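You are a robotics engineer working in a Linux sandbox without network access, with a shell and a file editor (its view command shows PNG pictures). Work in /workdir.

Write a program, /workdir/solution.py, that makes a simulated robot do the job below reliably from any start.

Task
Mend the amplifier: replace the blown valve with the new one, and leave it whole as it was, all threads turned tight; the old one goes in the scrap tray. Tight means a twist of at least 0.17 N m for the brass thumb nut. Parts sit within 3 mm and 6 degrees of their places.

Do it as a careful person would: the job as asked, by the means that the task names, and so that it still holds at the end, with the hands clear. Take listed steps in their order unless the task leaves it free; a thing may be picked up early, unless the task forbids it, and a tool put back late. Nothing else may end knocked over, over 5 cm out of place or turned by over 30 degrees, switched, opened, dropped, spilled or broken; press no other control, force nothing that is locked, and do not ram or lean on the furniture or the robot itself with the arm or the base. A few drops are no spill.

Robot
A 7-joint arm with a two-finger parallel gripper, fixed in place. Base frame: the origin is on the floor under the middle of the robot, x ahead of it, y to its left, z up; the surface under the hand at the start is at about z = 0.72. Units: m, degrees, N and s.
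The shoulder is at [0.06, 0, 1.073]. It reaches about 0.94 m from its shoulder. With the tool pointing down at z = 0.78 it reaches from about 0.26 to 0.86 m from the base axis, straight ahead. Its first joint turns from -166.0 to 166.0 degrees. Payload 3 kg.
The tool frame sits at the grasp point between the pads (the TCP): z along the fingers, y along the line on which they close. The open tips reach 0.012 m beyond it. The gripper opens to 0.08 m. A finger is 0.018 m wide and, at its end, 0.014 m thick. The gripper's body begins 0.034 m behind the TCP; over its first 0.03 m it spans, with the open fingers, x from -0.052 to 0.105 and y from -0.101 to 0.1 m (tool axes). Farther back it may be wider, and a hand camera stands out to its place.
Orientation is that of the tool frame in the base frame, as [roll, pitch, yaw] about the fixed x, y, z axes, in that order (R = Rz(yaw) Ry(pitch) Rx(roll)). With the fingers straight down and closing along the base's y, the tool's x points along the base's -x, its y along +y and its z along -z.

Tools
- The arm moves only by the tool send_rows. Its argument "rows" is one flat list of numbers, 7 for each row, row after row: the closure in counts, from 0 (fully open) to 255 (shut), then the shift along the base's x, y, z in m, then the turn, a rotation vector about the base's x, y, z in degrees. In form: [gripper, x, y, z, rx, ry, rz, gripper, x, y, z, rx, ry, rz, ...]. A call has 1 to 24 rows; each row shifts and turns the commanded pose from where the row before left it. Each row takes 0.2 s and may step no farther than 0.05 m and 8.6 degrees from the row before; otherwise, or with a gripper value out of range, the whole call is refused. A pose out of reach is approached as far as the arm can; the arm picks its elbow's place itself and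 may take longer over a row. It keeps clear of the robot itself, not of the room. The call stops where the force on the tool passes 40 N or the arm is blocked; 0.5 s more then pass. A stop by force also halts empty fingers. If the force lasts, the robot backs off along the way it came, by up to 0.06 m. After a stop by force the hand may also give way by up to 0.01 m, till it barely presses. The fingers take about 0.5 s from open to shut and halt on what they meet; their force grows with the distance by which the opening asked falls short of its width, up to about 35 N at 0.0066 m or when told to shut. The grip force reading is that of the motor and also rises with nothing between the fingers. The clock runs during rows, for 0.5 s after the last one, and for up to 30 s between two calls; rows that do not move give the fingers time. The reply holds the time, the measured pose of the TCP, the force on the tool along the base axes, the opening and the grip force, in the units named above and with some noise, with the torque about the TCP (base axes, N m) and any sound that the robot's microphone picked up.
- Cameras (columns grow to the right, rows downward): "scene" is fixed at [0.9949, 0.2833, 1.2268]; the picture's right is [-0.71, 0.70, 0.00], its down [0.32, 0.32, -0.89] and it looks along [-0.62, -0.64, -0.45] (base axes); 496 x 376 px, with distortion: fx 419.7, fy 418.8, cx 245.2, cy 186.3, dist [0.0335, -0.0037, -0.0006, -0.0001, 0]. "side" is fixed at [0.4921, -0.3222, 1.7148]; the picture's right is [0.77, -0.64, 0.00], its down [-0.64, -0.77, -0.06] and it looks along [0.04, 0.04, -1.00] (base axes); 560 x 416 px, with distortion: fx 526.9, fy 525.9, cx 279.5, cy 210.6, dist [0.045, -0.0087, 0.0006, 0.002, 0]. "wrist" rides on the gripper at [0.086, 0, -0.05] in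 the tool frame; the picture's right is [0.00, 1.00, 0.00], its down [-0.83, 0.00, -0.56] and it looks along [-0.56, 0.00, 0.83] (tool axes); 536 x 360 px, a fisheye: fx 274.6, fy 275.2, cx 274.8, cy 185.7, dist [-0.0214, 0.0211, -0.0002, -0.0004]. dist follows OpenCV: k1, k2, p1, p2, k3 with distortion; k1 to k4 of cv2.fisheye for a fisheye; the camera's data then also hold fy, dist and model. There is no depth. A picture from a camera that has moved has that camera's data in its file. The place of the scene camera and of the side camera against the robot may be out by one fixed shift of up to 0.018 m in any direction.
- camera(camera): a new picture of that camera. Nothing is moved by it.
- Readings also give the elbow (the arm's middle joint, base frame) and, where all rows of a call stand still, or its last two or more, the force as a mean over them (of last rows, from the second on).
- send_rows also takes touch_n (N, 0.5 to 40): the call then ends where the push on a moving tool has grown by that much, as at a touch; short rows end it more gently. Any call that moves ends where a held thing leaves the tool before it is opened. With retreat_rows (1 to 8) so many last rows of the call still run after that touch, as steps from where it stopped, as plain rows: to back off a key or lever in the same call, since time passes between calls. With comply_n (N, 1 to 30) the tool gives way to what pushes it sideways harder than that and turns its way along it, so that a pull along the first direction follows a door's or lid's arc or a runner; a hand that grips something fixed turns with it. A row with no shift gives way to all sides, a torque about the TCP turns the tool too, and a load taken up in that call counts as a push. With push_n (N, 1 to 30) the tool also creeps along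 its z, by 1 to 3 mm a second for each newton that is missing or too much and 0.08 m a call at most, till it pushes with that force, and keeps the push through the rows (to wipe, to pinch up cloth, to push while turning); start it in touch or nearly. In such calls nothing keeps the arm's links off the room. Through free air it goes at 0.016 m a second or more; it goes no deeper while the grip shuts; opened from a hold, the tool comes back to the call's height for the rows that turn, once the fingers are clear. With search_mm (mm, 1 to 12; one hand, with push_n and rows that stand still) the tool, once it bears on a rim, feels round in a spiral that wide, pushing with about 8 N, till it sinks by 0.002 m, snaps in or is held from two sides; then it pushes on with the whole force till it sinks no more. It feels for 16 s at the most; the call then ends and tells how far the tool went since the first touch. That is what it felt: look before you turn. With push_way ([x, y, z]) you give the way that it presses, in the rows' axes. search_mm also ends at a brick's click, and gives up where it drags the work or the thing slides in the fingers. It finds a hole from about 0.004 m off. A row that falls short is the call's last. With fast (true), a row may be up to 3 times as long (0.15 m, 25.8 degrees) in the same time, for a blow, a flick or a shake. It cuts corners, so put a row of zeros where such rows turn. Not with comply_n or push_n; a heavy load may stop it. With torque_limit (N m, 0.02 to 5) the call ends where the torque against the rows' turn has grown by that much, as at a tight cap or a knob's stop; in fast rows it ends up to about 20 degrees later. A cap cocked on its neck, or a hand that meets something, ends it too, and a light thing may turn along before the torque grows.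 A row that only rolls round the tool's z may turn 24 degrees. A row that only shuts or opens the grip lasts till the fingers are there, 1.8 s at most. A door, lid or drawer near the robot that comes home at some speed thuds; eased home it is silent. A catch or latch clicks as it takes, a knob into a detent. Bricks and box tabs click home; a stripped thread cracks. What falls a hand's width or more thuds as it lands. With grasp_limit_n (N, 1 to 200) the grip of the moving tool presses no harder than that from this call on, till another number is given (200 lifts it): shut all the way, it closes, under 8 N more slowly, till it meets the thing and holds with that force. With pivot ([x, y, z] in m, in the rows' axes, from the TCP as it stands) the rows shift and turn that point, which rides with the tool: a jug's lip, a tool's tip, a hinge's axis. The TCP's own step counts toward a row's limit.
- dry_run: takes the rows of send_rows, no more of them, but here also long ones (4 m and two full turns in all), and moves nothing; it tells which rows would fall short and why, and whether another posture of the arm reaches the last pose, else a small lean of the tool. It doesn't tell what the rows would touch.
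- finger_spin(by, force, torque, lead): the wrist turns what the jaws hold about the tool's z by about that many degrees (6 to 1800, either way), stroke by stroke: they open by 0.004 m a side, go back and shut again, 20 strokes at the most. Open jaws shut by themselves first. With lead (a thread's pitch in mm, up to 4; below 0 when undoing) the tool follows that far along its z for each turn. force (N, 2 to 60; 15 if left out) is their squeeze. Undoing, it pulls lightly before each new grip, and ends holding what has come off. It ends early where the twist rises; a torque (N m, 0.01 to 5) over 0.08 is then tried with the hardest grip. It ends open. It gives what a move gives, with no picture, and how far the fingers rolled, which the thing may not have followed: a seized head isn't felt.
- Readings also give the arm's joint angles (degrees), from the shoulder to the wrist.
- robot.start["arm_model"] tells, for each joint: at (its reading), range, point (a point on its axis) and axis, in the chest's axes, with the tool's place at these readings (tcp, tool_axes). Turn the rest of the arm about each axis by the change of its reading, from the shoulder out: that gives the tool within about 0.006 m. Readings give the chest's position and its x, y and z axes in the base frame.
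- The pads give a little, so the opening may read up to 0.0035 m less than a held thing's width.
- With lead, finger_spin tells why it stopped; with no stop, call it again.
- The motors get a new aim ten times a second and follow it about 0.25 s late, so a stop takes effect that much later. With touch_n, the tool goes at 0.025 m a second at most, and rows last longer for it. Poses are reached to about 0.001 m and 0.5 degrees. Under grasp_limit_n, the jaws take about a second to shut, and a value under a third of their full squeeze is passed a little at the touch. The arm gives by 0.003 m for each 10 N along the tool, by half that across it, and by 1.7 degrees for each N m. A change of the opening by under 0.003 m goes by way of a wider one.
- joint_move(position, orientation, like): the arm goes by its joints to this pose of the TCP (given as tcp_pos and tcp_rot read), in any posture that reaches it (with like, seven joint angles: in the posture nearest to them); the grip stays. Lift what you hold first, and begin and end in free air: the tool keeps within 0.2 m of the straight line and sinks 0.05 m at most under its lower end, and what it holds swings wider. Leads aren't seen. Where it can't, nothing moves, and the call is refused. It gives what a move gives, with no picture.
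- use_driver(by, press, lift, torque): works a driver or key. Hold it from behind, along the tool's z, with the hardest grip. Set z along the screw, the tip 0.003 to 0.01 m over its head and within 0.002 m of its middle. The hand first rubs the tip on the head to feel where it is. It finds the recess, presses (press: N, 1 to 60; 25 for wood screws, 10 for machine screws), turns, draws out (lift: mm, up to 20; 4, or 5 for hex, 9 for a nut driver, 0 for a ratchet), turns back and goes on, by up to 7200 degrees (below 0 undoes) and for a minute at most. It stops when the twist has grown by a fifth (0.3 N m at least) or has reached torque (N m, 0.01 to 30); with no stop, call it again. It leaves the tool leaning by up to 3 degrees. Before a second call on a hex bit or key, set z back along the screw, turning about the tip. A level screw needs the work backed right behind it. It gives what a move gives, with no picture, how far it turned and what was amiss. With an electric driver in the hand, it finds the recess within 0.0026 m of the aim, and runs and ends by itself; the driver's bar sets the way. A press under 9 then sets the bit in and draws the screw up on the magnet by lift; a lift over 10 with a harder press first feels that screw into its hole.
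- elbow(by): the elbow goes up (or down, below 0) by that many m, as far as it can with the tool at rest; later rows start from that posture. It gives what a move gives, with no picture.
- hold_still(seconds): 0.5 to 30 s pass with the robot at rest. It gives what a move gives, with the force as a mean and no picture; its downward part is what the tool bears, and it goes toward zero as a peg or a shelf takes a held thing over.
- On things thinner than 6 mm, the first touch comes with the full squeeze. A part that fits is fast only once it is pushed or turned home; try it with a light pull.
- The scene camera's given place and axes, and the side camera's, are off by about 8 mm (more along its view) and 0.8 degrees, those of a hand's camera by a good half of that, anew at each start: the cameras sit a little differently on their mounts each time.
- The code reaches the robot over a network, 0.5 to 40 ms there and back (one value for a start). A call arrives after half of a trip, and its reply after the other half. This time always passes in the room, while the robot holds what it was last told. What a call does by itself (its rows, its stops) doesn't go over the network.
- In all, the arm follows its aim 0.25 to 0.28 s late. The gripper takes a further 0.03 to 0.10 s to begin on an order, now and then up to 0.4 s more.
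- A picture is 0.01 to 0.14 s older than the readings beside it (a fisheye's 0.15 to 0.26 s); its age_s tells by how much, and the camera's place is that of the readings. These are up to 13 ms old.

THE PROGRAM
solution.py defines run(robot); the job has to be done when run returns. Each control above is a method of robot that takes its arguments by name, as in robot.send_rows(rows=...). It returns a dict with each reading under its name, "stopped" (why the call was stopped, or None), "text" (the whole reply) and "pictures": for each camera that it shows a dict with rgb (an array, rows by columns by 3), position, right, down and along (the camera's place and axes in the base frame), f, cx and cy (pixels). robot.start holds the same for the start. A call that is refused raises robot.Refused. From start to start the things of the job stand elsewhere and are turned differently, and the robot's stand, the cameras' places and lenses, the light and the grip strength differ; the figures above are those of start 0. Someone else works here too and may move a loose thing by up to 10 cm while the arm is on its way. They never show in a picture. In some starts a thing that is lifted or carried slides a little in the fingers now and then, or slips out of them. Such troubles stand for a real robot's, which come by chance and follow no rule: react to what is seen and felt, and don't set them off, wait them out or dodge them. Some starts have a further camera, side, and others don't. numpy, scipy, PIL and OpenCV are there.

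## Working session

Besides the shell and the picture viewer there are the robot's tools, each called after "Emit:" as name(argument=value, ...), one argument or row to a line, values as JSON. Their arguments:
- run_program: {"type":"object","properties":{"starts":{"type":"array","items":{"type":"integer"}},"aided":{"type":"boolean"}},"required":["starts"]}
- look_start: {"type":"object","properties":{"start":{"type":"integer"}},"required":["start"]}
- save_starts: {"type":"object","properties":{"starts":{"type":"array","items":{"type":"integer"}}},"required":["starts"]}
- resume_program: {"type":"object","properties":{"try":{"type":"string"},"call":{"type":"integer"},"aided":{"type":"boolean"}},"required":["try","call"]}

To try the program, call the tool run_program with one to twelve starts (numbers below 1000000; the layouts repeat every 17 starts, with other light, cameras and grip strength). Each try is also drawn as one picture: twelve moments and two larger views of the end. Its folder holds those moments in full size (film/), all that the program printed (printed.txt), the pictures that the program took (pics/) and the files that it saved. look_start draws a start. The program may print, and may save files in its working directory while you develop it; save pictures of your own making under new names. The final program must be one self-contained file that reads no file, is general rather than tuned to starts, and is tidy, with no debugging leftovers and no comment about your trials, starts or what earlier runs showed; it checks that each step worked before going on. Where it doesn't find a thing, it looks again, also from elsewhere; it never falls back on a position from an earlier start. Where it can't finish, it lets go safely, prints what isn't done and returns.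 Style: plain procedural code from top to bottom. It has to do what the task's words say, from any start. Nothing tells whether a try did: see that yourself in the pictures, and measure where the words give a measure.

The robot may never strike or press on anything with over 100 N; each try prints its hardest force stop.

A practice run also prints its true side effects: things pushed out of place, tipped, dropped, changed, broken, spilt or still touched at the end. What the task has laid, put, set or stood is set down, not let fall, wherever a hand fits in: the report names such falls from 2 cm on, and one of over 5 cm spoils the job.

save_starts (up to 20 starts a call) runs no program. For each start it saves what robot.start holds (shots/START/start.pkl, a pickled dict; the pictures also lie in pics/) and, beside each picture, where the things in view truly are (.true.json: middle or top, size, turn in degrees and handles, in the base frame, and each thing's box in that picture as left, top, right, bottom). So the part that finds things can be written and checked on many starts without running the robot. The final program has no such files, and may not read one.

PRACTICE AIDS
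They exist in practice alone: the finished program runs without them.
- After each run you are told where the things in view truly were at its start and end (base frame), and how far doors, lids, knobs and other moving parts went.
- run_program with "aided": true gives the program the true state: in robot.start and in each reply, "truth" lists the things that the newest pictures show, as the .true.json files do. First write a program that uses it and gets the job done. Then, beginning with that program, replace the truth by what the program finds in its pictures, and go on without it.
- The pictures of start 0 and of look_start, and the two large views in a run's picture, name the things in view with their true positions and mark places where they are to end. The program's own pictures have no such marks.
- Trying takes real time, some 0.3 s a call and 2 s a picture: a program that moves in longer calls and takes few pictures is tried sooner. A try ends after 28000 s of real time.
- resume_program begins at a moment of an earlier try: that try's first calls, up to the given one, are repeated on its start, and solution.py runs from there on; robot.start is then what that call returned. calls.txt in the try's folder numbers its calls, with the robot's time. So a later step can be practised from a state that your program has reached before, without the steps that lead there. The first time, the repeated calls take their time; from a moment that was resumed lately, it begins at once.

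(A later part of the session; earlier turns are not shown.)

```bash
cd /workdir; cat src/a_head.py src/b_motion.py
```

```text
"""Replace the blown valve of the amplifier and close the amplifier again."""

import cv2
import numpy as np
from scipy import ndimage, optimize
from scipy.spatial.transform import Rotation

SHOULDER = np.array([0.06, 0.0, 1.073])
LENS = np.array([0.086, 0.0, -0.05])
GAZE = np.array([-0.562, 0.0, 0.827])
UP = np.array([0.0, 0.0, 1.0])
TABLE = 0.72

# The amplifier's frame lies on the table under the cage: x along the cage, y to the back.
DECK = 0.048
SOCKET = -0.044
SEATS = {"left nut": np.array([-0.106, 0.0, DECK + 0.002]), "right nut": np.array([0.106, 0.0, DECK + 0.002]),
         "cage": np.array([0.0, 0.0, DECK]), "shield": np.array([SOCKET, 0.0, DECK]),
         "blown valve": np.array([SOCKET, 0.0, DECK + 0.001]), "new valve": np.array([SOCKET, 0.0, DECK + 0.001])}

# Solids are rounded upright blocks: middle x and y, half sizes x and y, corner radius, bottom, top.
SOLIDS = {
    "amplifier": [(0.0, 0.036, 0.13, 0.074, 0.0, 0.0, DECK),
                  (0.04, -0.045, 0.035, 0.007, 0.0, 0.012, 0.036),
                  (-0.062, 0.078, 0.036, 0.016, 0.0, DECK, 0.11),
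                  (-0.062, 0.078, 0.028, 0.028, 0.0, DECK, 0.10),
                  (0.032, 0.078, 0.028, 0.016, 0.0, DECK, 0.098),
                  (0.032, 0.078, 0.02, 0.026, 0.0, DECK, 0.09),
                  (0.1, 0.08, 0.0, 0.0, 0.013, DECK, 0.098),
                  (0.004, 0.0, 0.0, 0.0, 0.011, DECK, 0.122),
                  (0.044, 0.0, 0.0, 0.0, 0.011, DECK, 0.122),
                  (SOCKET, 0.0, 0.0, 0.0, 0.013, DECK, 0.064),
                  (-0.106, 0.0, 0.0, 0.0, 0.003, DECK, 0.064),
                  (0.106, 0.0, 0.0, 0.0, 0.003, DECK, 0.064)],
    "cage": [(0.0, 0.0, 0.066, 0.026, 0.0, 0.0, 0.088), (0.0, 0.0, 0.12, 0.014, 0.0, 0.0, 0.002)],
    "shield": [(0.0, 0.0, 0.0, 0.0, 0.015, 0.0, 0.062)],
    "valve": [(0.0, 0.0, 0.0, 0.0, 0.011, 0.0, 0.056)],
    "nut": [(0.0, 0.0, 0.0, 0.0, 0.012, 0.0, 0.014)],
    "tray": [(0.0, 0.0, 0.065, 0.05, 0.0, 0.0, 0.004),
             (0.0, 0.048, 0.065, 0.002, 0.0, 0.0, 0.028), (0.0, -0.048, 0.065, 0.002, 0.0, 0.0, 0.028),
             (0.063, 0.0, 0.002, 0.05, 0.0, 0.0, 0.028), (-0.063, 0.0, 0.002, 0.05, 0.0, 0.0, 0.028)],
    "holder": [(0.0, 0.0, 0.04, 0.04, 0.0, 0.0, 0.008), (0.0, 0.0, 0.023, 0.023, 0.0, 0.0, 0.026)],
}

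# For each kind of part: the height of the grip, the width there, the opening beforehand, the squeeze, the lift that frees it.
GRIPS = {"nut": (0.017, 0.0235, 0.04, 200.0, 0.035), "cage": (0.072, 0.052, 0.08, 200.0, 0.095),
         "shield": (0.049, 0.0297, 0.05, 200.0, 0.07), "valve": (0.044, 0.0212, 0.044, 15.0, 0.04)}
RIM = 0.016
THREAD = 0.0065

state = {}
world = {}


class Trouble(Exception):
    """A step did not work."""


# ---------------------------------------------------------------- geometry

def wrap(angle, around=0.0):
    return (angle - around + 180.0) % 360.0 - 180.0 + around


def heading(angle):
    return np.array([np.cos(np.radians(angle)), np.sin(np.radians(angle)), 0.0])


def direction(vector):
    return np.degrees(np.arctan2(vector[1], vector[0]))


def bearing(point):
    return direction(point - SHOULDER)


def at_height(point, z):
    return np.array([point[0], point[1], z])


def apart(one, other):
    return np.hypot(one[0] - other[0], one[1] - other[1])


def attitude(yaw, lean=0.0):
    """Fingers down, camera facing along yaw; the hand leans that way by lean."""
    return Rotation.from_euler("ZY", [yaw, lean + 180.0], degrees=True)


def backward(yaw, lean):
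    return np.sin(np.radians(lean)) * heading(yaw) + np.cos(np.radians(lean)) * UP


def kind(name):
    return name.split()[-1]


def thing(at, yaw=0.0, lying=False):
    """A place: the middle of the underside, and the turn (if lying, the way its top points)."""
    return {"at": np.array(at, float), "yaw": float(yaw), "lying": lying}


def local(place, points):
    """Points given in the frame of a place, in the base frame."""
    axes = np.array([heading(place["yaw"]), heading(place["yaw"] + 90.0), UP])
    return place["at"] + np.asarray(points, float) @ axes


def on_amplifier(x, y, z):
    return local(world["amplifier"], (x, y, z))


def solids(name, place):
    if place["lying"]:
        radius, height = SOLIDS[kind(name)][0][4], SOLIDS[kind(name)][0][6]
        return np.array([(0.0, 0.0, height / 2, radius, 0.0, 0.0, 2 * radius)])
    return np.array(SOLIDS[kind(name)])


def distance_to(name, place, points):
    """How far each point is from a thing; below zero inside it."""
    axes = np.array([heading(place["yaw"]), heading(place["yaw"] + 90.0), UP])
    inner = (np.asarray(points) - place["at"]) @ axes.T
    x, y, z = inner[..., 0:1], inner[..., 1:2], inner[..., 2:3]
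    cx, cy, half_x, half_y, radius, bottom, top = solids(name, place).T
    dx, dy = np.abs(x - cx) - half_x, np.abs(y - cy) - half_y
    side = np.hypot(np.maximum(dx, 0), np.maximum(dy, 0)) + np.minimum(np.maximum(dx, dy), 0) - radius
    over = np.maximum(bottom - z, z - top)
    return (np.hypot(np.maximum(side, 0), np.maximum(over, 0)) + np.minimum(np.maximum(side, over), 0)).min(axis=-1)


# ---------------------------------------------------------------- room for the hand and the arm

def loft(sections, step):
    """Points on a body given by sections (distance behind the TCP, x from, x to, y from, y to)."""
    sections = np.array(sections)
    points = []
    for back in np.linspace(sections[0, 0], sections[-1, 0], int(np.ptp(sections[:, 0]) / step) + 2):
        x0, x1, y0, y1 = (np.interp(back, sections[:, 0], sections[:, i]) for i in range(1, 5))
        xs, ys = np.linspace(x0, x1, int((x1 - x0) / step) + 2), np.linspace(y0, y1, int((y1 - y0) / step) + 2)
        points += [(x, y, -back) for x in xs for y in ys if back == sections[0, 0] or x in (x0, x1) or y in (y0, y1)]
    return np.array(points)


FINGER = loft([(-0.012, -0.009, 0.009, 0.0, 0.014), (0.008, -0.009, 0.009, 0.0, 0.016), (0.037, -0.011, 0.011, 0.0, 0.027)], 0.008)
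PALM = np.vstack([loft([(0.037, -0.018, 0.018, -0.101, 0.101), (0.07, -0.026, 0.026, -0.101, 0.101), (0.1, -0.032, 0.032, -0.098, 0.098)], 0.012),
                  loft([(0.045, -0.052, -0.02, -0.022, 0.022), (0.09, -0.052, -0.02, -0.022, 0.022)], 0.012),
                  loft([(0.043, 0.075, 0.097, -0.022, 0.022), (0.055, 0.07, 0.108, -0.022, 0.022), (0.085, 0.03, 0.11, -0.022, 0.022)], 0.012),
                  loft([(0.1, -0.045, 0.045, -0.045, 0.045), (0.2, -0.055, 0.055, -0.055, 0.055)], 0.025)])


def clearance(point, yaw, lean, width, skip=(), load=None, above=0.0):
    """The least gap between the things on the table and what is above a height of the hand and its load."""
    finger = FINGER + (0.0, width / 2, 0.0)
    parts = [PALM, finger, finger * (1.0, -1.0, 1.0)] + ([] if load is None else [load])
    turn = attitude(yaw, lean)
    points = turn.apply(np.vstack(parts)) + point
    points = points[points[:, 2] > above]
    gap = (turn.apply(PALM) + point)[:, 2].min() - TABLE
    for name, place in world.items():
        if name not in skip and apart(place["at"], point) < 0.45:
            gap = min(gap, distance_to(name, place, points).min())
    return gap


def wrist_yaw(point, yaw):
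    """The same yaw, written so that it lies in the range of the last joint."""
    return wrap(yaw, bearing(point) + 45.0)


def arm_room(point, yaw, lean):
    """About the degrees left to the nearest limit of the arm: its stretch or a wrist joint's stop."""
    back = backward(yaw, lean)
    wrist = point + 0.207 * back - SHOULDER
    along = wrist @ back
    span = np.hypot(along, np.linalg.norm(wrist - along * back) - 0.088)
    tilt = np.arctan2(back @ heading(direction(wrist)), back[2])
    rise = np.arctan2(wrist[2] + 0.088 * np.sin(tilt), np.hypot(*wrist[:2]) - 0.088 * np.cos(tilt))
    forearm = rise - np.arccos(np.clip((0.0476 + span ** 2) / (0.7856 * span), -1.0, 1.0))
    bend = 78.0 + np.degrees(forearm + tilt)
    roll = 164.0 - abs(wrap(yaw - bearing(point) - 45.0))
    return min(2000.0 * (0.716 - span), bend + 30.0, roll)


# ---------------------------------------------------------------- moving the arm

def note(reply):
    turn = Rotation.from_euler("xyz", reply["tcp_rot"], degrees=True)
    yaw = direction(turn.apply([0.0, 1.0, 0.0])) - 90.0
    back = turn.apply([0.0, 0.0, -1.0])
    tcp = np.array(reply["tcp_pos"])
    state.update(reply=reply, tcp=tcp, turn=turn, width=reply["gripper_width"], yaw=wrist_yaw(tcp, yaw),
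                 lean=np.degrees(np.arctan2(back @ heading(yaw), back[2])))
    return reply


def row(shift=(0.0, 0.0, 0.0), turn=(0.0, 0.0, 0.0), width=None):
    """One row; a width, once given, holds for all later rows."""
    if width is not None:
        state["closure"] = float(np.clip(255.0 * (1.0 - width / 0.08), 0.0, 255.0))
    return [state["closure"], *shift, *turn]


def flat(rows):
    return [float(value) for one in rows for value in one]


def send(rows, **options):
    """Run the rows; true if they all ran."""
    for first in range(0, len(rows), 24):
        reply = note(state["robot"].send_rows(rows=flat(rows[first:first + 24]), **options))
        if reply["stopped"] or "out of reach" in reply["text"]:
            return False
    return True


def path_rows(poses, step=0.045, swing=8.0, pause=2):
    """Rows that lead from the present pose through poses given as (point, yaw, lean), with a pause at each."""
    rows = []
    point, yaw, lean, turn = state["tcp"], state["yaw"], state["lean"], state["turn"]
    for goal, goal_yaw, goal_lean in poses:
        goal_yaw = wrist_yaw(goal, goal_yaw)
        count = int(max(1, np.ceil(np.linalg.norm(goal - point) / step),
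                        np.ceil(np.hypot(goal_yaw - yaw, goal_lean - lean) / swing)))
        askew = (turn * attitude(yaw, lean).inv()).as_rotvec()
        for part in np.arange(1, count + 1) / count:
            after = Rotation.from_rotvec(askew * (1 - part)) * attitude(yaw + part * (goal_yaw - yaw), lean + part * (goal_lean - lean))
            change = (after * turn.inv()).as_rotvec(degrees=True)
            rows.append(row((goal - point) / count, change * min(1.0, (swing + 0.5) / (np.linalg.norm(change) + 1e-9))))
            turn = after
        rows += [row()] * pause
        point, yaw, lean = goal, goal_yaw, goal_lean
    return rows


def shift_rows(by, turn=(0.0, 0.0, 0.0), step=0.045, swing=8.0):
    count = int(max(1, np.ceil(np.linalg.norm(by) / step), np.ceil(np.linalg.norm(turn) / swing)))
    return [row(np.asarray(by) / count, np.asarray(turn) / count)] * count


def shift(by, turn=(0.0, 0.0, 0.0), step=0.045, swing=8.0, **options):
    return send(shift_rows(by, turn, step, swing), **options)


def move(point, yaw, lean, step=0.045, **options):
    return send(path_rows([(point, yaw, lean)], step, pause=1), **options)


def settle(point, yaw, lean, within=0.0005):
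    """Take out what the last move left of its error."""
    for _ in range(4):
        miss = point - state["tcp"]
        angle = (attitude(yaw, lean) * state["turn"].inv()).as_rotvec(degrees=True)
        if np.linalg.norm(miss) < within and np.linalg.norm(angle) < 0.4:
            return
        gain = 1.0 if np.linalg.norm(miss) > 0.0015 else 0.7
        if not send(shift_rows(gain * miss, gain * angle) + [row()]):
            raise Trouble("the hand is held up")


def jaws(width, force=200.0):
    send([row(width=width)], grasp_limit_n=force)


def force_now():
    """The mean force on the tool at rest."""
    send([row()] * 3)
    return np.array(state["reply"].get("mean force", state["reply"]["contact_force"]))


def touch_down(depth, force=2.5):
    """Sink slowly; true if something was met."""
    return not shift((0.0, 0.0, -depth), step=0.0012, touch_n=force)


def leg_gap(start, goal, width, load):
    """The least clearance between two poses; below zero also where the arm cannot follow."""
    (point, yaw, lean), (end, end_yaw, end_lean) = start, goal
    yaw, end_yaw = wrist_yaw(point, yaw), wrist_yaw(end, end_yaw)
    count = int(max(np.linalg.norm(end - point) / 0.02, abs(end_yaw - yaw) / 10.0, abs(end_lean - lean) / 8.0)) + 1
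    poses = [(point + part * (end - point), yaw + part * (end_yaw - yaw), lean + part * (end_lean - lean))
             for part in np.arange(count + 1) / count]
    if min(arm_room(*pose) for pose in poses) < min(0.0, arm_room(*start) - 2.0):
        return -1.0
    return min(clearance(*pose, width, (), load) for pose in poses)


def ways_to(goal, load):
    """Ways to a pose, the lowest first: up, across over the loose things, and down."""
    point, yaw, lean = state["tcp"], state["yaw"], state["lean"]
    safe = TABLE + 0.09 + (0.0 if load is None else max(0.0, -attitude(*goal[1:]).apply(load)[:, 2].min() - 0.015))
    if apart(point, goal[0]) < 0.01 and abs(wrap(goal[1] - yaw)) < 3.0 and abs(goal[2] - lean) < 3.0:
        yield [goal]
    for height in max(min(point[2], goal[0][2]), safe) + np.arange(0.0, 0.25, 0.015):
        leave, arrive = (at_height(p, max(p[2], height)) for p in (point, goal[0]))
        inner = [p - max(0.0, apart(p, SHOULDER) - 0.62) * heading(bearing(p)) for p in (leave, arrive)]
        yield [(leave, yaw, lean), (arrive, *goal[1:]), goal]
        yield [(leave, yaw, lean), (inner[0], yaw, 0.0), (inner[1], goal[1], 0.0), (arrive, *goal[1:]), goal]


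def travel(point, yaw, lean=0.0):
    """Go to a pose; only the first and the last leg, which are upright, may pass close to things."""
    width, load = max(state["width"], 0.08 * (1.0 - state["closure"] / 255.0)), state.get("load")
    start, goal = (state["tcp"], state["yaw"], state["lean"]), (point, yaw, lean)
    leaving, arriving = (min(0.02, clearance(*pose, width, (), load)) - 0.003 for pose in (start, goal))
    for way in ways_to(goal, load):
        needs = [leaving] + [0.02] * (len(way) - 2) + [arriving] if len(way) > 1 else [min(leaving, arriving)]
        legs = list(zip([start] + way, way))
        if any(leg_gap(*leg, width, load) < need for leg, need in zip(legs, needs)):
            continue
        way = [end for begin, end in legs if np.linalg.norm(end[0] - begin[0]) > 1e-4 or end[1:] != begin[1:]] or [goal]
        if "would fall short" in state["robot"].dry_run(rows=flat(path_rows(way, 0.3, 40.0, 0))):
            continue
        if not send(path_rows(way, 0.045 if load is None else 0.03) + [row()]):
            raise Trouble("the hand was stopped on its way")
        return
    raise Trouble("there is no clear way for the hand")
```

```bash
cd /workdir; cat src/c_camera.py src/d_fit.py
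```

```text
# ---------------------------------------------------------------- the wrist camera

def ramp(value, low, high):
    return np.clip((value - low) / (high - low), 0.0, 1.0)


def blur(image, sigma):
    return cv2.GaussianBlur(image, (0, 0), sigma)


def camera_pose(picture, mount=None):
    """Place and axes of the camera, with the error of its mount taken out."""
    mount = state["mount"] if mount is None else mount
    return picture["position"] + picture["axes"] @ mount[:3], picture["axes"] @ Rotation.from_rotvec(mount[3:]).as_matrix()


def stretch(picture, angle):
    k, square = picture["dist"], angle * angle
    return 1.0 + square * (k[0] + square * (k[1] + square * (k[2] + square * k[3])))


def project(picture, points, mount=None):
    lens, axes = camera_pose(picture, mount)
    seen = (np.asarray(points) - lens) @ axes
    off = np.hypot(seen[..., 0], seen[..., 1]) + 1e-12
    angle = np.minimum(np.arctan2(off, seen[..., 2]), 1.5)
    flat_view = seen[..., :2] * (angle * stretch(picture, angle) / off)[..., None]
    return flat_view * (picture["f"], picture["fy"]) + (picture["cx"], picture["cy"])


def sample(image, pixels):
    """The image's values at a table of pixels; zero outside it."""
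    return cv2.remap(image, np.ascontiguousarray(pixels, np.float32), None, cv2.INTER_LINEAR)


def paint(mask, pixels, value, margin):
    hull = cv2.convexHull(np.round(pixels).astype(np.int32))
    cv2.fillConvexPoly(mask, hull, value)
    cv2.polylines(mask, [hull], True, value, 2 * margin + 1)


def colour_layers(colour):
    """Layers that tell, from 0 to 1, what each pixel looks like; colours count from the table's green."""
    logs = np.log(blur(colour, 1.0) + 4.0)
    warm, cool = logs[..., 0] - logs[..., 1], logs[..., 2] - logs[..., 1]
    if "tint" not in state:
        green = (warm + cool < -0.1) & (warm < 0.1) & (cool > -0.45) & (logs[..., 1] > 4.0)
        state["tint"] = float(np.median(warm[green])), float(np.median(cool[green]))
    warm, cool = warm - state["tint"][0], cool - state["tint"][1]
    grey = colour.mean(axis=2)
    detail = blur(np.abs(blur(grey, 0.9) - blur(grey, 1.8)) / (blur(grey, 4.0) + 20.0), 1.5)
    busy = ramp(detail - 1.5 * np.percentile(detail, 30), 0.002, 0.014)
    table = ramp(0.17 - np.hypot(np.maximum(warm, -0.6 * warm), 0.7 * cool), 0.0, 0.06) * (1.0 - busy)
    red, yellow = ramp(warm + cool, 0.45, 0.75), ramp(-cool - 0.5 * warm, 0.3, 0.55)
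    wood = ramp(0.25 - np.hypot(warm - 0.42, cool + 0.28), 0.0, 0.1)
    return {"red": red, "yellow": yellow, "wood": wood, "table": table,
            "grey": (1.0 - table) * (1.0 - np.maximum(np.maximum(red, yellow), wood))}


def edge_layers(colour):
    """Images in which outlines are steps, and the way in which edges run (as twice their angle)."""
    smooth = blur(colour, 0.7)
    red, green, blue = (smooth[..., i] * np.exp(-tint) for i, tint in enumerate((state["tint"][0], 0.0, state["tint"][1])))
    level = blur(smooth.mean(axis=2), 5.0) + 20.0
    steps = {"red": (red - green) / level, "yellow": (green - blue) / level, "any": np.log(smooth + 20.0)}
    down, across = np.gradient(blur(steps["any"], 0.6), axis=(0, 1))
    power = (across ** 2 + down ** 2).sum(axis=2)
    grain = np.dstack([(across ** 2 - down ** 2).sum(axis=2), 2.0 * (across * down).sum(axis=2)])
    return {"steps": steps, "grain": blur(grain / (power + 8.0 * np.percentile(power, 30) + 2e-4)[..., None], 0.8)}


def prepared(taken):
    picture = dict(taken)
    left, _, right = np.linalg.svd(np.array([taken["right"], taken["down"], taken["along"]]).T)
    colour = taken["rgb"].astype(np.float32)
    picture.update(colour_layers(colour), axes=left @ right)
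    picture.update(edge_layers(colour))
    rows, columns = np.indices(colour.shape[:2])
    mask = (np.hypot(columns - taken["cx"], rows - taken["cy"]) < 1.05 * taken["f"]).astype(np.float32)
    finger = np.vstack([FINGER, [(0.012, 0.035, -0.045), (0.012, -0.012, -0.045)]]) + (0.0, state["width"] / 2, 0.0)
    for part in [finger, finger * (1.0, -1.0, 1.0)] + ([state["load"]] if "load" in state else []):
        paint(mask, project(picture, state["turn"].apply(part) + state["tcp"]), 0.0, 8)
    picture["open"] = cv2.erode(mask, np.ones((5, 5)), borderValue=0.0)
    return picture


def take_picture():
    return prepared(state["robot"].camera(camera="wrist")["pictures"]["wrist"])


def viewpoint(point, yaw, lean, distance):
    """Where the TCP is when the camera has the point before it at this distance."""
    return point - attitude(yaw, lean).apply(LENS + distance * GAZE)


def look_at(point, yaw, lean, distance):
    """A picture of the point from about this side, or from the nearest side that has room."""
    choices = [(abs(turn) + 1.5 * abs(tip) + 600.0 * more, yaw + turn, lean + tip, distance + more)
               for turn in range(-120, 121, 15) for tip in (0, -10, 10, -20, 20) for more in (0.0, 0.03, 0.06, 0.1)]
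    for _, yaw, lean, distance in sorted(choices):
        tcp = viewpoint(point, yaw, lean, distance)
        if tcp[2] > TABLE + 0.03 and arm_room(tcp, yaw, lean) > 15.0 and clearance(tcp, yaw, lean, state["width"], (), state.get("load")) > 0.02:
            travel(tcp, yaw, lean)
            return take_picture()
    raise Trouble("there is no room to look")


# ---------------------------------------------------------------- fitting shapes to pictures

def lathe(profile):
    """Corners of a round body given by (radius, height) pairs."""
    return np.array([radius * heading(angle) + z * UP for radius, z in profile for angle in range(0, 360, 12)])


def block(xs, ys, zs):
    return np.array([(x, y, z) for x in xs for y in ys for z in zs])


def ball(radius, step):
    return radius * lathe([(np.cos(angle), np.sin(angle)) for angle in np.radians(np.arange(-90, 91, step))])


def rounded(xs, ys, zs, radius):
    return (block(*[(low + radius, high - radius) for low, high in (xs, ys, zs)])[:, None] + ball(radius, 30)[::2]).reshape(-1, 3)


DOME = ball(0.0107, 12) + 0.0425 * UP

# For each kind of thing: the layer that shows it, the image in which its outline is a step, and its convex bodies.
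LOOKS = {
    "amplifier": ("red", "red", [rounded((-0.1298, 0.1298), (-0.0386, 0.1106), (0.005, 0.0475), 0.004)]),
    "cage": ("grey", "any", [block((-0.066, 0.066), (-0.026, 0.026), (0.0, 0.088)), block((-0.12, 0.12), (-0.014, 0.014), (0.0, 0.002))]),
    "shield": ("grey", "any", [lathe([(0.015, 0.0), (0.015, 0.062)]), lathe([(0.015, 0.062)])]),
    "valve": ("grey", "any", [np.vstack([lathe([(0.01, 0.007), (0.0108, 0.008)]), DOME]), DOME]),
    "nut": ("yellow", "yellow", [lathe([(0.0126, 0.005), (0.0126, 0.0135)])]),
    "tray": ("yellow", "yellow", [rounded((-0.064, 0.064), (-0.049, 0.049), (0.0, 0.028), 0.004)]),
    "holder": ("wood", "any", [block((-0.04, 0.04), (-0.04, 0.04), (0.0, 0.008)), block((-0.023, 0.023), (-0.023, 0.023), (0.008, 0.026))]),
}


def placed(name, place, points):
    """Points of a thing, given as it stands, in the base frame."""
    if place["lying"]:
        radius, height = SOLIDS[kind(name)][0][4], SOLIDS[kind(name)][0][6]
        points = np.stack([points[:, 2] - height / 2, points[:, 1], radius - points[:, 0]], axis=1)
    return local(place, points)


def riders(name, place):
    """The parts that now sit on the amplifier, each at its seat."""
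    return {part: thing(local(place, SEATS[part]), place["yaw"]) for part in state["fitted"] if name == "amplifier"}


def free_pixels(picture, name):
    """The part of a picture that neither the hand nor another known thing takes up."""
    mask = picture["open"].copy()
    for other, place in world.items():
        for x, y, half_x, half_y, radius, bottom, top in solids(other, place) if other != name else []:
            spread = np.linspace(-1.0, 1.0, 5)
            corners = block(x + (half_x + radius) * spread, y + (half_y + radius) * spread, (bottom, top))
            paint(mask, project(picture, local(place, corners)), 0.0, 5)
    return mask


def level_map(pictures, masks, layer, grid):
    """A layer's mean over the pictures, at a grid of points."""
    total, weight = 0.0, 0.0
    for picture, mask in zip(pictures, masks):
        pixels = project(picture, grid)
        shown = sample(mask, pixels)
        total, weight = total + shown * sample(picture[layer], pixels), weight + shown
    return total / np.maximum(weight, min(1.5, len(pictures)))


def square_grid(middle, reach, step):
    steps = np.arange(-round(reach / step), round(reach / step) + 1) * step
    return np.stack([*np.meshgrid(middle[0] + steps, middle[1] + steps, indexing="ij"), np.full((len(steps),) * 2, TABLE)], axis=-1)


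def sweep(pictures, name, around, reach, count):
    """The likeliest places: the thing's layer should fill its solids and end around them."""
    layer, large = LOOKS[kind(name)][0], kind(name) in ("amplifier", "cage", "tray")
    step = 0.006 if large else 0.003
    grid, stencil = square_grid(around, reach + 0.05, step), square_grid((0.0, 0.0), 0.18 if large else 0.06, step)
    heights = {"amplifier": [0.03], "cage": [0.002, 0.03, 0.07], "tray": [0.016], "holder": [0.02], "nut": [0.008]}
    heights = heights.get(kind(name), [0.012, 0.028, 0.046])
    masks = [free_pixels(picture, name) if layer == "grey" else picture["open"] for picture in pictures]
    maps = [level_map(pictures, masks, layer, grid + z * UP) for z in heights]
    poses = [(yaw, False) for yaw in {"amplifier": range(0, 360, 6), "cage": range(0, 180, 6), "tray": range(0, 180, 10),
                                      "holder": range(0, 90, 10)}.get(kind(name), [0])]
    poses += [(yaw, True) for yaw in range(0, 180, 15) if kind(name) in ("valve", "shield")]
    found = []
    for yaw, lying in poses:
        gaps = np.array([distance_to(name, thing(TABLE * UP, yaw, lying), stencil + z * UP) for z in heights[:1 if lying else None]])
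        inside = np.array([ndimage.binary_fill_holes(gap < (0.002 if large else -0.001)) for gap in gaps])
        outside = (gaps > 0.012) & (gaps < 0.026) & ~inside
        kernels = (inside / inside.sum() - (1.8 if layer == "grey" else 1.0) * outside / outside.sum()).astype(np.float32)
        score = sum(cv2.filter2D(level, -1, kernel, borderType=cv2.BORDER_CONSTANT) for level, kernel in zip(maps, kernels))
        peaks = (score == cv2.dilate(score, np.ones((7, 7)))) & (score > 0.15) & (np.linalg.norm((grid - around)[..., :2], axis=-1) < reach)
        found += [(value, thing(point, yaw, lying)) for value, point in zip(score[peaks], grid[peaks])]
    places = []
    for value, place in sorted(found, key=lambda one: -one[0]):
        taken = any(distance_to(other, world[other], place["at"] + 0.015 * UP) < -0.002 for other in world if other != name)
        again = any(apart(place["at"], other["at"]) < 0.015 and place["lying"] == other["lying"] for _, other in places)
        if not taken and not again and len(places) < count:
            places.append((value, place))
    return places


def hidden(lens, points, scene):
    """Which points lie behind the things of the scene."""
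    way = (lens - points) / np.linalg.norm(lens - points, axis=1, keepdims=True)
    probes = points[:, None] + way[:, None] * np.arange(0.004, 0.12, 0.007)[:, None]
    gaps = [distance_to(name, place, probes).min(axis=1) for name, place in scene.items() if apart(place["at"], points[0]) < 0.35]
    return np.min(gaps + [np.ones(len(points))], axis=0) < -0.0008


def outline(picture, name, place, body, scene):
    """Points of a body's outline that the picture shows (in the thing's frame), and the outward way at each."""
    lens = camera_pose(picture)[0]
    rays = placed(name, place, body) - lens
    ring = body[cv2.convexHull((rays[:, :2] / np.maximum(-rays[:, 2:], 0.005)).astype(np.float32), returnPoints=False)[:, 0]]
    ring = np.vstack([ring, ring[:1]])
    run = np.concatenate([[0.0], np.cumsum(np.linalg.norm(np.diff(ring, axis=0), axis=1))])
    marks = np.linspace(0.0, run[-1], int(np.clip(run[-1] / 0.003, 40, 120)), endpoint=False)
    points, ahead = (np.stack([np.interp(marks + more, run, ring[:, i]) for i in range(3)], axis=1) for more in (0.0, 0.001))
    pixels = project(picture, placed(name, place, points))
    along = project(picture, placed(name, place, ahead)) - pixels
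    normals = along[:, ::-1] * (1.0, -1.0) / (np.linalg.norm(along, axis=1, keepdims=True) + 1e-9)
    normals *= np.sign(np.sum(normals * (pixels - pixels.mean(axis=0))))
    shown = (sample(picture["open"], pixels[None])[0] > 0.99) & ~hidden(lens, placed(name, place, points), scene)
    return points[shown], normals[shown]


def outlines(pictures, name, place):
    """All outlines of a thing, for the amplifier with its nuts: (picture, step image, points, normals)."""
    scene = {**world, name: place, **riders(name, place)}
    if len(SOLIDS[kind(name)]) == 1:
        del scene[name]
    bodies = [(LOOKS[kind(name)][1], body) for body in LOOKS[kind(name)][2][:1 if place["lying"] else None]]
    bodies += [("yellow", LOOKS["nut"][2][0] + SEATS[part]) for part in riders(name, place) if kind(part) == "nut"]
    found = [(picture, layer, *outline(picture, name, place, body, scene)) for picture in pictures for layer, body in bodies]
    return [one for one in found if len(one[2])]


def agreement(pictures, name, place, shifts):
    """How well the pictures' edges run along the outline, from -1 to 1, for each shift of the place."""
    total, count = np.zeros(len(shifts)), 10.0
    for picture, _, points, normals in outlines(pictures, name, place):
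        grain = sample(picture["grain"], project(picture, placed(name, place, points) + shifts[:, None]))
        doubled = np.stack([normals[:, 0] ** 2 - normals[:, 1] ** 2, 2.0 * normals[:, 0] * normals[:, 1]], axis=1)
        total, count = total + np.sum(grain * doubled, axis=(1, 2)), count + len(points)
    return total / count


def pins_shown(pictures, name, place):
    """How much the picture is striped along a lying valve's axis where its pins should be."""
    points, values = block((0.0,), (-0.004, -0.002, 0.0, 0.002, 0.004), np.arange(0.0, 0.013, 0.002)), []
    for picture in pictures:
        pixels, ahead = (project(picture, placed(name, place, points + more * UP)) for more in (0.0, 0.002))
        way = (ahead - pixels) / np.linalg.norm(ahead - pixels, axis=1, keepdims=True)
        grain = sample(picture["grain"], pixels[None])[0]
        values.append(np.mean(grain[:, 0] * (way[:, 1] ** 2 - way[:, 0] ** 2) - grain[:, 1] * 2.0 * way[:, 0] * way[:, 1]))
    return np.mean(values)


def snap(pictures, name, place):
    """The place nearby whose outline agrees best with the pictures."""
    steps = np.arange(-0.009, 0.0091, 0.0015)
    on_holder = "holder" in world and kind(name) in ("valve", "nut") and apart(place["at"], world["holder"]["at"]) < 0.07
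    turns = np.arange(-2, 3) * 6.0 if place["lying"] else [0.0] if SOLIDS[kind(name)][0][4] else np.arange(-2, 3) * 3.0
    choices = []
    for height in (0.0, 0.008, 0.017, 0.026) if on_holder else (0.0,):
        shifts = steps[:, None] * heading(place["yaw"] + 90.0) if place["lying"] else block(*[(1 + on_holder) * steps] * 2, [0.0])
        for turn in turns:
            start = thing(at_height(place["at"], TABLE + height), place["yaw"] + turn, place["lying"])
            values = agreement(pictures, name, start, shifts)
            choices.append((values.max(), thing(start["at"] + shifts[values.argmax()], start["yaw"], start["lying"])))
    return max(choices, key=lambda one: one[0])


def nearest_steps(picture, layer, pixels, normals, reach):
    """Where the picture has a step near each outline point, and how clear it is."""
    offsets = np.arange(-reach - 1.0, reach + 1.01, 0.5)
    profile = sample(picture["steps"][layer], pixels[:, None] + normals[:, None] * offsets[:, None])
    slope = profile[:, :-2] - profile[:, 2:]
    slope = np.linalg.norm(slope, axis=2) / 1.7 if layer == "any" else slope
    offsets = offsets[1:-1]
    best = np.clip(np.argmax(slope * np.exp(-0.5 * (offsets / reach) ** 2), axis=1), 1, len(offsets) - 2)
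    before, peak, after = (slope[np.arange(len(best)), best + i] for i in (-1, 0, 1))
    between = np.clip(0.5 * (before - after) / np.minimum(before - 2 * peak + after, -1e-6), -1.5, 1.5)
    return pixels + normals * (offsets[best] + 0.5 * between)[:, None], ramp(peak, 0.008, 0.05)


def refine(pictures, name, place, reaches=(3.0, 2.0, 1.5), calibrate=False):
    """Move a place, and the camera's mount if asked, till the outlines lie on the pictures' steps."""
    for reach in reaches:
        marks = [(picture, points, normals, *nearest_steps(picture, layer, project(picture, placed(name, place, points)), normals, reach))
                 for picture, layer, points, normals in outlines(pictures, name, place)]

        def moved(change):
            return thing(place["at"] + 0.001 * at_height(change, 0.0), place["yaw"] + 0.5 * change[2], place["lying"])

        def mount(change):
            return state["mount"] + change[3:] * np.repeat([0.001, 0.004], 3) if calibrate else state["mount"]

        def misses(change):
            return np.concatenate([0.1 * change[:3], mount(change) * np.repeat([100.0, 60.0], 3)] + [
                clear * np.sum((project(picture, placed(name, moved(change), points), mount(change)) - found) * normals, axis=1)
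                for picture, points, normals, found, clear in marks])

        change = optimize.least_squares(misses, np.zeros(9 if calibrate else 3), loss="cauchy", f_scale=0.3 * reach, max_nfev=15).x
        place, state["mount"] = moved(change), mount(change)
    return place
```

```bash
cd /workdir; cat src/e_find.py src/f_handle.py
```

```text
# ---------------------------------------------------------------- finding things

def candidates(pictures, name, around, reach, count):
    """Where the pictures may show a thing, each place with a score, the best first."""
    found = []
    for fill, place in sweep(pictures, name, around, reach, count):
        value, place = snap(pictures, name, place)
        found.append((value + 0.4 * fill, place))
    return sorted(found, key=lambda one: -one[0])


def fit_of(pictures, name, place):
    return agreement(pictures, name, place, np.zeros((1, 3)))[0]


def high_view(angle):
    travel(at_height(SHOULDER + 0.48 * heading(angle), 1.05), angle, 8.0)
    return take_picture()


def overview(angle):
    """Pictures of the table from high up, around a bearing."""
    return [high_view(angle + turn) for turn in sorted((-24.0, 0.0, 24.0), reverse=bool(bearing(state["tcp"]) > angle))]


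def red_bearings():
    """Look round, farther and farther to both sides, and give the bearing of whatever is red on the table."""
    first, grid = bearing(state["tcp"]), square_grid(SHOULDER, 0.85, 0.01) + 0.03 * UP
    for turn in (0.0, -35.0, 35.0, -70.0, 70.0, -105.0, 105.0):
        if abs(first + turn) < 120.0:
            picture = high_view(first + turn) if turn or "amplifier" in world else take_picture()
            red = ndimage.binary_opening(level_map([picture], [picture["open"]], "red", grid) > 0.5, iterations=2)
            labels, count = ndimage.label(red & (np.abs(np.linalg.norm((grid - SHOULDER)[..., :2], axis=-1) - 0.57) < 0.27))
            if count:
                yield float(np.clip(bearing(grid[labels == 1 + np.bincount(labels[labels > 0] - 1).argmax()].mean(axis=0)), -115.0, 115.0))


def set_amplifier(place):
    world["amplifier"] = place
    world.update(riders("amplifier", place))


def amplifier_views(count):
    views = [((0.0, 0.02), 90.0, 0.3), ((-0.08, 0.01), 20.0, 0.21), ((0.08, 0.01), 160.0, 0.21)]
    return [look_at(on_amplifier(*aim, DECK), world["amplifier"]["yaw"] + turn, 10.0, distance) for aim, turn, distance in views[:count]]


def find_amplifier():
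    """Find the amplifier, and learn from its outline how the camera sits on the hand."""
    for angle in red_bearings():
        state["mount"] = np.zeros(6)
        pictures = overview(angle)
        found = candidates(pictures, "amplifier", SHOULDER + 0.6 * heading(angle), 0.35, 6)
        if not found or found[0][0] < 0.5:
            continue
        set_amplifier(found[0][1])
        pictures += amplifier_views(3)
        set_amplifier(refine(pictures, "amplifier", world["amplifier"], (12.0, 8.0, 5.0, 3.0, 2.0, 1.5), calibrate=True))
        if min(fit_of([one], "amplifier", world["amplifier"]) for one in pictures[3:]) > 0.5:
            return pictures
    raise Trouble("the amplifier was not found")


def check_amplifier():
    """Measure the amplifier's place anew: it shifts a little under the work."""
    pictures = amplifier_views(1)
    place = refine(pictures, "amplifier", world["amplifier"], (8.0, 5.0, 3.0, 2.0, 1.5))
    if fit_of(pictures, "amplifier", place) > 0.55:
        set_amplifier(place)
        return pictures
    return find_amplifier()[3:]


def inspect(name, around):
    """Look for a thing near a point, from two sides; true if it was found."""
    large = kind(name) in ("cage", "tray", "holder")
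    for _ in range(3):
        aim = at_height(around, TABLE + 0.025)
        pictures = [look_at(aim, bearing(aim) + turn, 0.0, 0.26 if large else 0.18) for turn in (-35.0, 35.0)]
        found = candidates(pictures, name, around, 0.13, 3)
        if not found or found[0][0] < 0.45:
            return False
        place = found[0][1]
        if apart(place["at"], around) > 0.035:
            around = place["at"]
            continue
        if place["lying"]:
            ends = [place, thing(place["at"], place["yaw"] + 180.0, True)]
            world[name] = max(ends, key=lambda one: pins_shown(pictures, name, one))
        else:
            former = world.get(name, place)["yaw"]
            place = refine(pictures, name, place)
            world[name] = thing(place["at"], former if SOLIDS[kind(name)][0][4] else wrap(2.0 * place["yaw"], 2.0 * former) / 2.0)
        return True
    return False


def find(name):
    """Find a loose thing where it was last known, or else anywhere on the table."""
    state["unsure"].add(name)
    found = name in world and inspect(name, world[name]["at"])
    for turn in (0.0, -40.0, 40.0):
        if found:
            break
        world.pop(name, None)
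        pictures = overview(bearing(world["amplifier"]["at"]) + turn)
        spots = [place["at"] for _, place in candidates(pictures, name, world["amplifier"]["at"], 0.5, 3)]
        spots += [world["holder"]["at"]] if kind(name) == "valve" and "holder" in world else []
        found = any(inspect(name, spot) for spot in spots if apart(spot, SHOULDER) < 0.95)
    if not found:
        raise Trouble(f"the {name} was not found")
    state["unsure"].remove(name)


def confirm(name):
    """A last look: has the thing stayed where it was?"""
    pictures = [take_picture()]
    value, place = snap(pictures, name, world[name])
    if value < 0.2 or (fit_of(pictures, name, world[name]) < 0.6 * value and apart(place["at"], world[name]["at"]) > 0.004):
        state["unsure"].add(name)
        raise Trouble(f"the {name} is not where it was")


def map_table(pictures):
    """Note how far each point of the table is from anything that is not bare table."""
    grid = square_grid(SHOULDER + (0.45, 0.0, 0.0), 0.65, 0.01)
    bare = np.max([blur(level_map([picture], [picture["open"]], "table", grid), 0.7) for picture in pictures], axis=0) > 0.4
    state["table"] = grid, 0.01 * ndimage.distance_transform_edt(ndimage.binary_closing(bare))


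def survey(_):
    pictures = find_amplifier()
    map_table(pictures)
    for name in ("tray", "holder", "new valve"):
        found = candidates(pictures, name, world["amplifier"]["at"], 0.5, 3)
        if found and found[0][0] > (0.65 if name == "holder" else 0.0):
            world[name] = found[0][1]
    find("new valve")
    find("tray")


# ---------------------------------------------------------------- picking up and setting down

def surface(name, place):
    """Points on a thing, in the base frame."""
    points = []
    for x, y, half_x, half_y, radius, bottom, top in solids(name, place):
        spans = (x - half_x - 0.8 * radius, x + half_x + 0.8 * radius), (y - half_y - 0.8 * radius, y + half_y + 0.8 * radius), (bottom, top)
        points.append(block(*[np.linspace(low, high, int((high - low) / 0.022) + 2) for low, high in spans]))
    return local(place, np.vstack(points))


def grip_point(name, place):
    if place["lying"]:
        return place["at"] + 0.012 * heading(place["yaw"]) + (SOLIDS[kind(name)][0][4] + 0.0055) * UP
    return place["at"] + GRIPS[kind(name)][0] * UP


def roomiest(name, point, yaws, lean, slack=3.0):
    """Of the yaws, the first ones preferred, the one that leaves hand and arm most room; None if there is none."""
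    best, best_yaw = -np.inf, None
    for rank, yaw in enumerate(yaws):
        arm = min(arm_room(point + rise * UP, yaw, lean) for rise in (0.0, 0.1))
        gap = clearance(point, yaw, lean, GRIPS[kind(name)][2], (name,)) if arm > slack else 0.0
        value = 1000.0 * min(gap, 0.015) + 0.3 * min(arm, 20.0) - 0.1 * rank
        if gap > 0.003 and value > best:
            best, best_yaw = value, yaw
    return best_yaw


def all_round(yaw, step=15):
    return [yaw + turn for turn in sorted(range(step - 180, 181, step), key=abs)]


def grip_yaw(name, place, lean=0.0):
    """How to turn the hand for a thing. A long one is gripped the same way round each time, if that can be done."""
    for yaws in ([place["yaw"]], [place["yaw"] + 180.0]) if name == "cage" or place["lying"] else [all_round(place["yaw"])]:
        yaw = roomiest(name, grip_point(name, place), yaws, lean, 5.0)
        if yaw is not None:
            return yaw
    raise Trouble(f"there is no room for the hand at the {name}")


def free_places(name, yaws, lying=False):
    """Places on the bare table, the nearest first, that keep well away from the other things."""
    grid, room = state["table"]
    spots = grid[::2, ::2].reshape(-1, 3)
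    out = np.linalg.norm((spots - SHOULDER)[:, :2], axis=1)
    cost = np.linalg.norm(spots - world["amplifier"]["at"], axis=1) + 3.0 * np.maximum(np.abs(out - 0.52) - 0.06, 0.0)
    for other in ("new valve", "tray"):
        if other in world and other != name:
            cost += 3.0 * np.maximum(0.24 - np.linalg.norm(spots - world[other]["at"], axis=1), 0.0)
    usable = np.flatnonzero((out > 0.36) & (out < 0.7) & (room[::2, ::2].ravel() > 0.03))
    for margin in (0.06, 0.035):
        for spot in spots[usable[np.argsort(cost[usable])]]:
            for yaw in yaws:
                place = thing(spot, yaw, lying)
                points = surface(name, place)
                cells = np.clip(np.round((points - grid[0, 0])[:, :2] / 0.01).astype(int), 0, len(grid) - 1)
                if room[cells[:, 0], cells[:, 1]].min() > 0.7 * margin and all(
                        distance_to(other, world[other], points).min() > margin for other in world if other != name):
                    yield place


def is_held(name):
    return abs(state["width"] - GRIPS[kind(name)][1]) < 0.004


def grasp(name, point, yaw, lean):
    """Come down round a thing after a last look, and shut the jaws on it."""
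    _, _, opening, squeeze, _ = GRIPS[kind(name)]
    row(width=opening)
    travel(point + 0.045 * UP, yaw, lean)
    confirm("amplifier" if name in state["fitted"] else name)
    settle(point + 0.045 * UP, yaw, lean)
    state["unsure"].add(name)
    if not move(point, yaw, lean, 0.003, touch_n=4.0):
        raise Trouble(f"the fingers met something beside the {name}")
    settle(point, yaw, lean)
    jaws(0.0, squeeze)
    if not is_held(name):
        raise Trouble(f"the fingers did not close on the {name}")
    state["unsure"].remove(name)


def lift(name, place):
    """Draw the gripped thing straight up; from here on it is the hand's load."""
    to_tool = state["turn"].inv()
    foot = to_tool.apply(place["at"] - state["tcp"]) * (1.0, 0.0, 1.0)
    state.update(held=name, foot=foot, load=to_tool.apply(surface(name, place) - place["at"]) + foot,
                 twist=state["yaw"] - place["yaw"] if place["lying"] else 0.0, lying=place["lying"])
    state["fitted"].discard(name)
    del world[name]
    raised = shift(0.02 * UP, step=0.003) and shift((GRIPS[kind(name)][4] - 0.02) * UP, step=0.01)
    if not (raised and is_held(name)):
        raise Trouble(f"the {name} did not come up with the hand")


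def release(name, place):
    """Open the jaws on a thing that now rests at a place, and rise clear of it."""
    if not is_held(name):
        raise Trouble(f"the {name} has left the fingers")
    del state["held"], state["load"]
    world[name] = place
    jaws(GRIPS[kind(name)][2], GRIPS[kind(name)][3])
    if not shift(0.045 * UP, step=0.012):
        raise Trouble(f"the hand did not come free of the {name}")


def set_down(name, place, yaw, lean):
    goal = place["at"] - attitude(yaw, lean).apply(state["foot"])
    travel(goal + 0.03 * UP, yaw, lean)
    settle(goal + 0.03 * UP, yaw, lean)
    if not touch_down(0.04) or state["tcp"][2] - goal[2] > 0.02:
        raise Trouble(f"the {name} did not come to rest")
    release(name, thing(at_height(state["tcp"] + state["turn"].apply(state["foot"]), place["at"][2]), place["yaw"], place["lying"]))


def park(name, lean=None):
    """Set the held thing down on a free part of the table."""
    lean = round(state["lean"]) if lean is None else lean
    for place in free_places(name, all_round(state["yaw"] - state["twist"], 45), state["lying"]):
        yaw = place["yaw"] + state["twist"]
        if roomiest(name, place["at"] - attitude(yaw, lean).apply(state["foot"]), [yaw], lean, 20.0) is not None:
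            return set_down(name, place, yaw, lean)
    raise Trouble(f"there is no free place for the {name}")


def stand_up(name):
    """Grip a lying thing aslant and tip it upright; where the hand has no room for that, lay it elsewhere."""
    place = world[name]
    point = grip_point(name, place)
    if roomiest(name, point, [place["yaw"]], 48.0, 10.0) is not None:
        grasp(name, point, place["yaw"], 48.0)
        foot = state["turn"].inv().apply(placed(name, place, np.zeros((1, 3)))[0] - state["tcp"]) * (1.0, 0.0, 1.0)
        lift(name, place)
        state.update(foot=foot, lying=False)
        park(name, -42.0)
    else:
        grasp(name, point, grip_yaw(name, place), 0.0)
        lift(name, place)
        across = bearing(place["at"]) + 90.0
        for spot in free_places(name, [across, across + 20.0, across + 180.0], True):
            yaw, point = spot["yaw"] + state["twist"], grip_point(name, spot)
            if None not in (roomiest(name, point, [yaw], 0.0, 20.0), roomiest(name, point, [spot["yaw"]], 48.0, 20.0)):
                set_down(name, spot, yaw, 0.0)
                break
        else:
            raise Trouble(f"there is no free place for the {name}")
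    find(name)


def fetch(name, lean=0.0):
    """Pick a thing up from the table, upright."""
    if name in state["unsure"]:
        find(name)
    for _ in range(3):
        if world[name]["lying"]:
            stand_up(name)
    place = world[name]
    if place["lying"]:
        raise Trouble(f"the {name} does not stand")
    grasp(name, grip_point(name, place), grip_yaw(name, place, lean), lean)
    lift(name, place)


# ---------------------------------------------------------------- seating parts

def seat_of(name):
    return thing(on_amplifier(*SEATS[name]), world["amplifier"]["yaw"])


def hops():
    """Offsets in the tool's x and y at which to try a seat; the jaws have centred the part in y."""
    grid = [(0.0014 * (i + 0.5 * j), 0.0012 * j) for i in range(-4, 5) for j in range(-2, 3)]
    return sorted((hop for hop in grid if np.hypot(hop[0], 1.5 * hop[1]) < 0.0045), key=lambda hop: np.hypot(hop[0], 1.5 * hop[1]))


def seat(name, yaw, lean):
    """Lower the held part onto its seat, feeling round for it where it catches on the rim."""
    place, rest = seat_of(name), THREAD if kind(name) == "nut" else 0.0
    goal = place["at"] - attitude(yaw, lean).apply(state["foot"])
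    over = goal + GRIPS[kind(name)][4] * UP
    travel(over, yaw, lean)
    if name != "cage":
        confirm("amplifier")
    settle(over, yaw, lean)
    move(goal + (RIM + 0.004) * UP, yaw, lean, 0.002, touch_n=3.0)
    hover = max(state["tcp"][2], goal[2] + RIM + 0.003)
    if hover > goal[2] + RIM + 0.012:
        raise Trouble(f"the {name} caught on its way down")
    force, sunk = (16.0, 0.004) if kind(name) == "valve" else (2.5, (RIM + rest) / 2)
    for along, across in hops() if kind(name) in ("valve", "shield") else [(0.0, 0.0)] * 2:
        shift((hover - state["tcp"][2]) * UP, step=0.005)
        settle(at_height(goal + along * heading(yaw) + across * heading(yaw + 90.0), hover), yaw, lean, 0.0003)
        touch_down(hover - goal[2] + 0.01, force)
        if state["tcp"][2] - goal[2] > sunk and kind(name) in ("cage", "nut"):
            send([row()] * 3, push_n=5.5, search_mm=5, push_way=[0, 0, -1])
        if not is_held(name):
            break
        if -0.004 < state["tcp"][2] - goal[2] < sunk:
            release(name, place)
            state["fitted"].add(name)
            return
        hover = max(hover, state["tcp"][2] + 0.002)
    raise Trouble(f"the {name} did not go onto its seat")


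def top_height(name):
    """Feel with the shut fingers how far a fitted part's top is above where it should be."""
    place = seat_of(name)
    yaw = grip_yaw(name, place)
    top = place["at"] + (SOLIDS[kind(name)][0][6] + 0.0123) * UP + 0.005 * heading(yaw + 90.0)
    row(width=0.0)
    travel(top + 0.035 * UP, yaw)
    move(top + 0.02 * UP, yaw, 0.0, 0.005)
    touch_down(0.03)
    height = state["tcp"][2] - top[2]
    shift(0.03 * UP)
    return height
```

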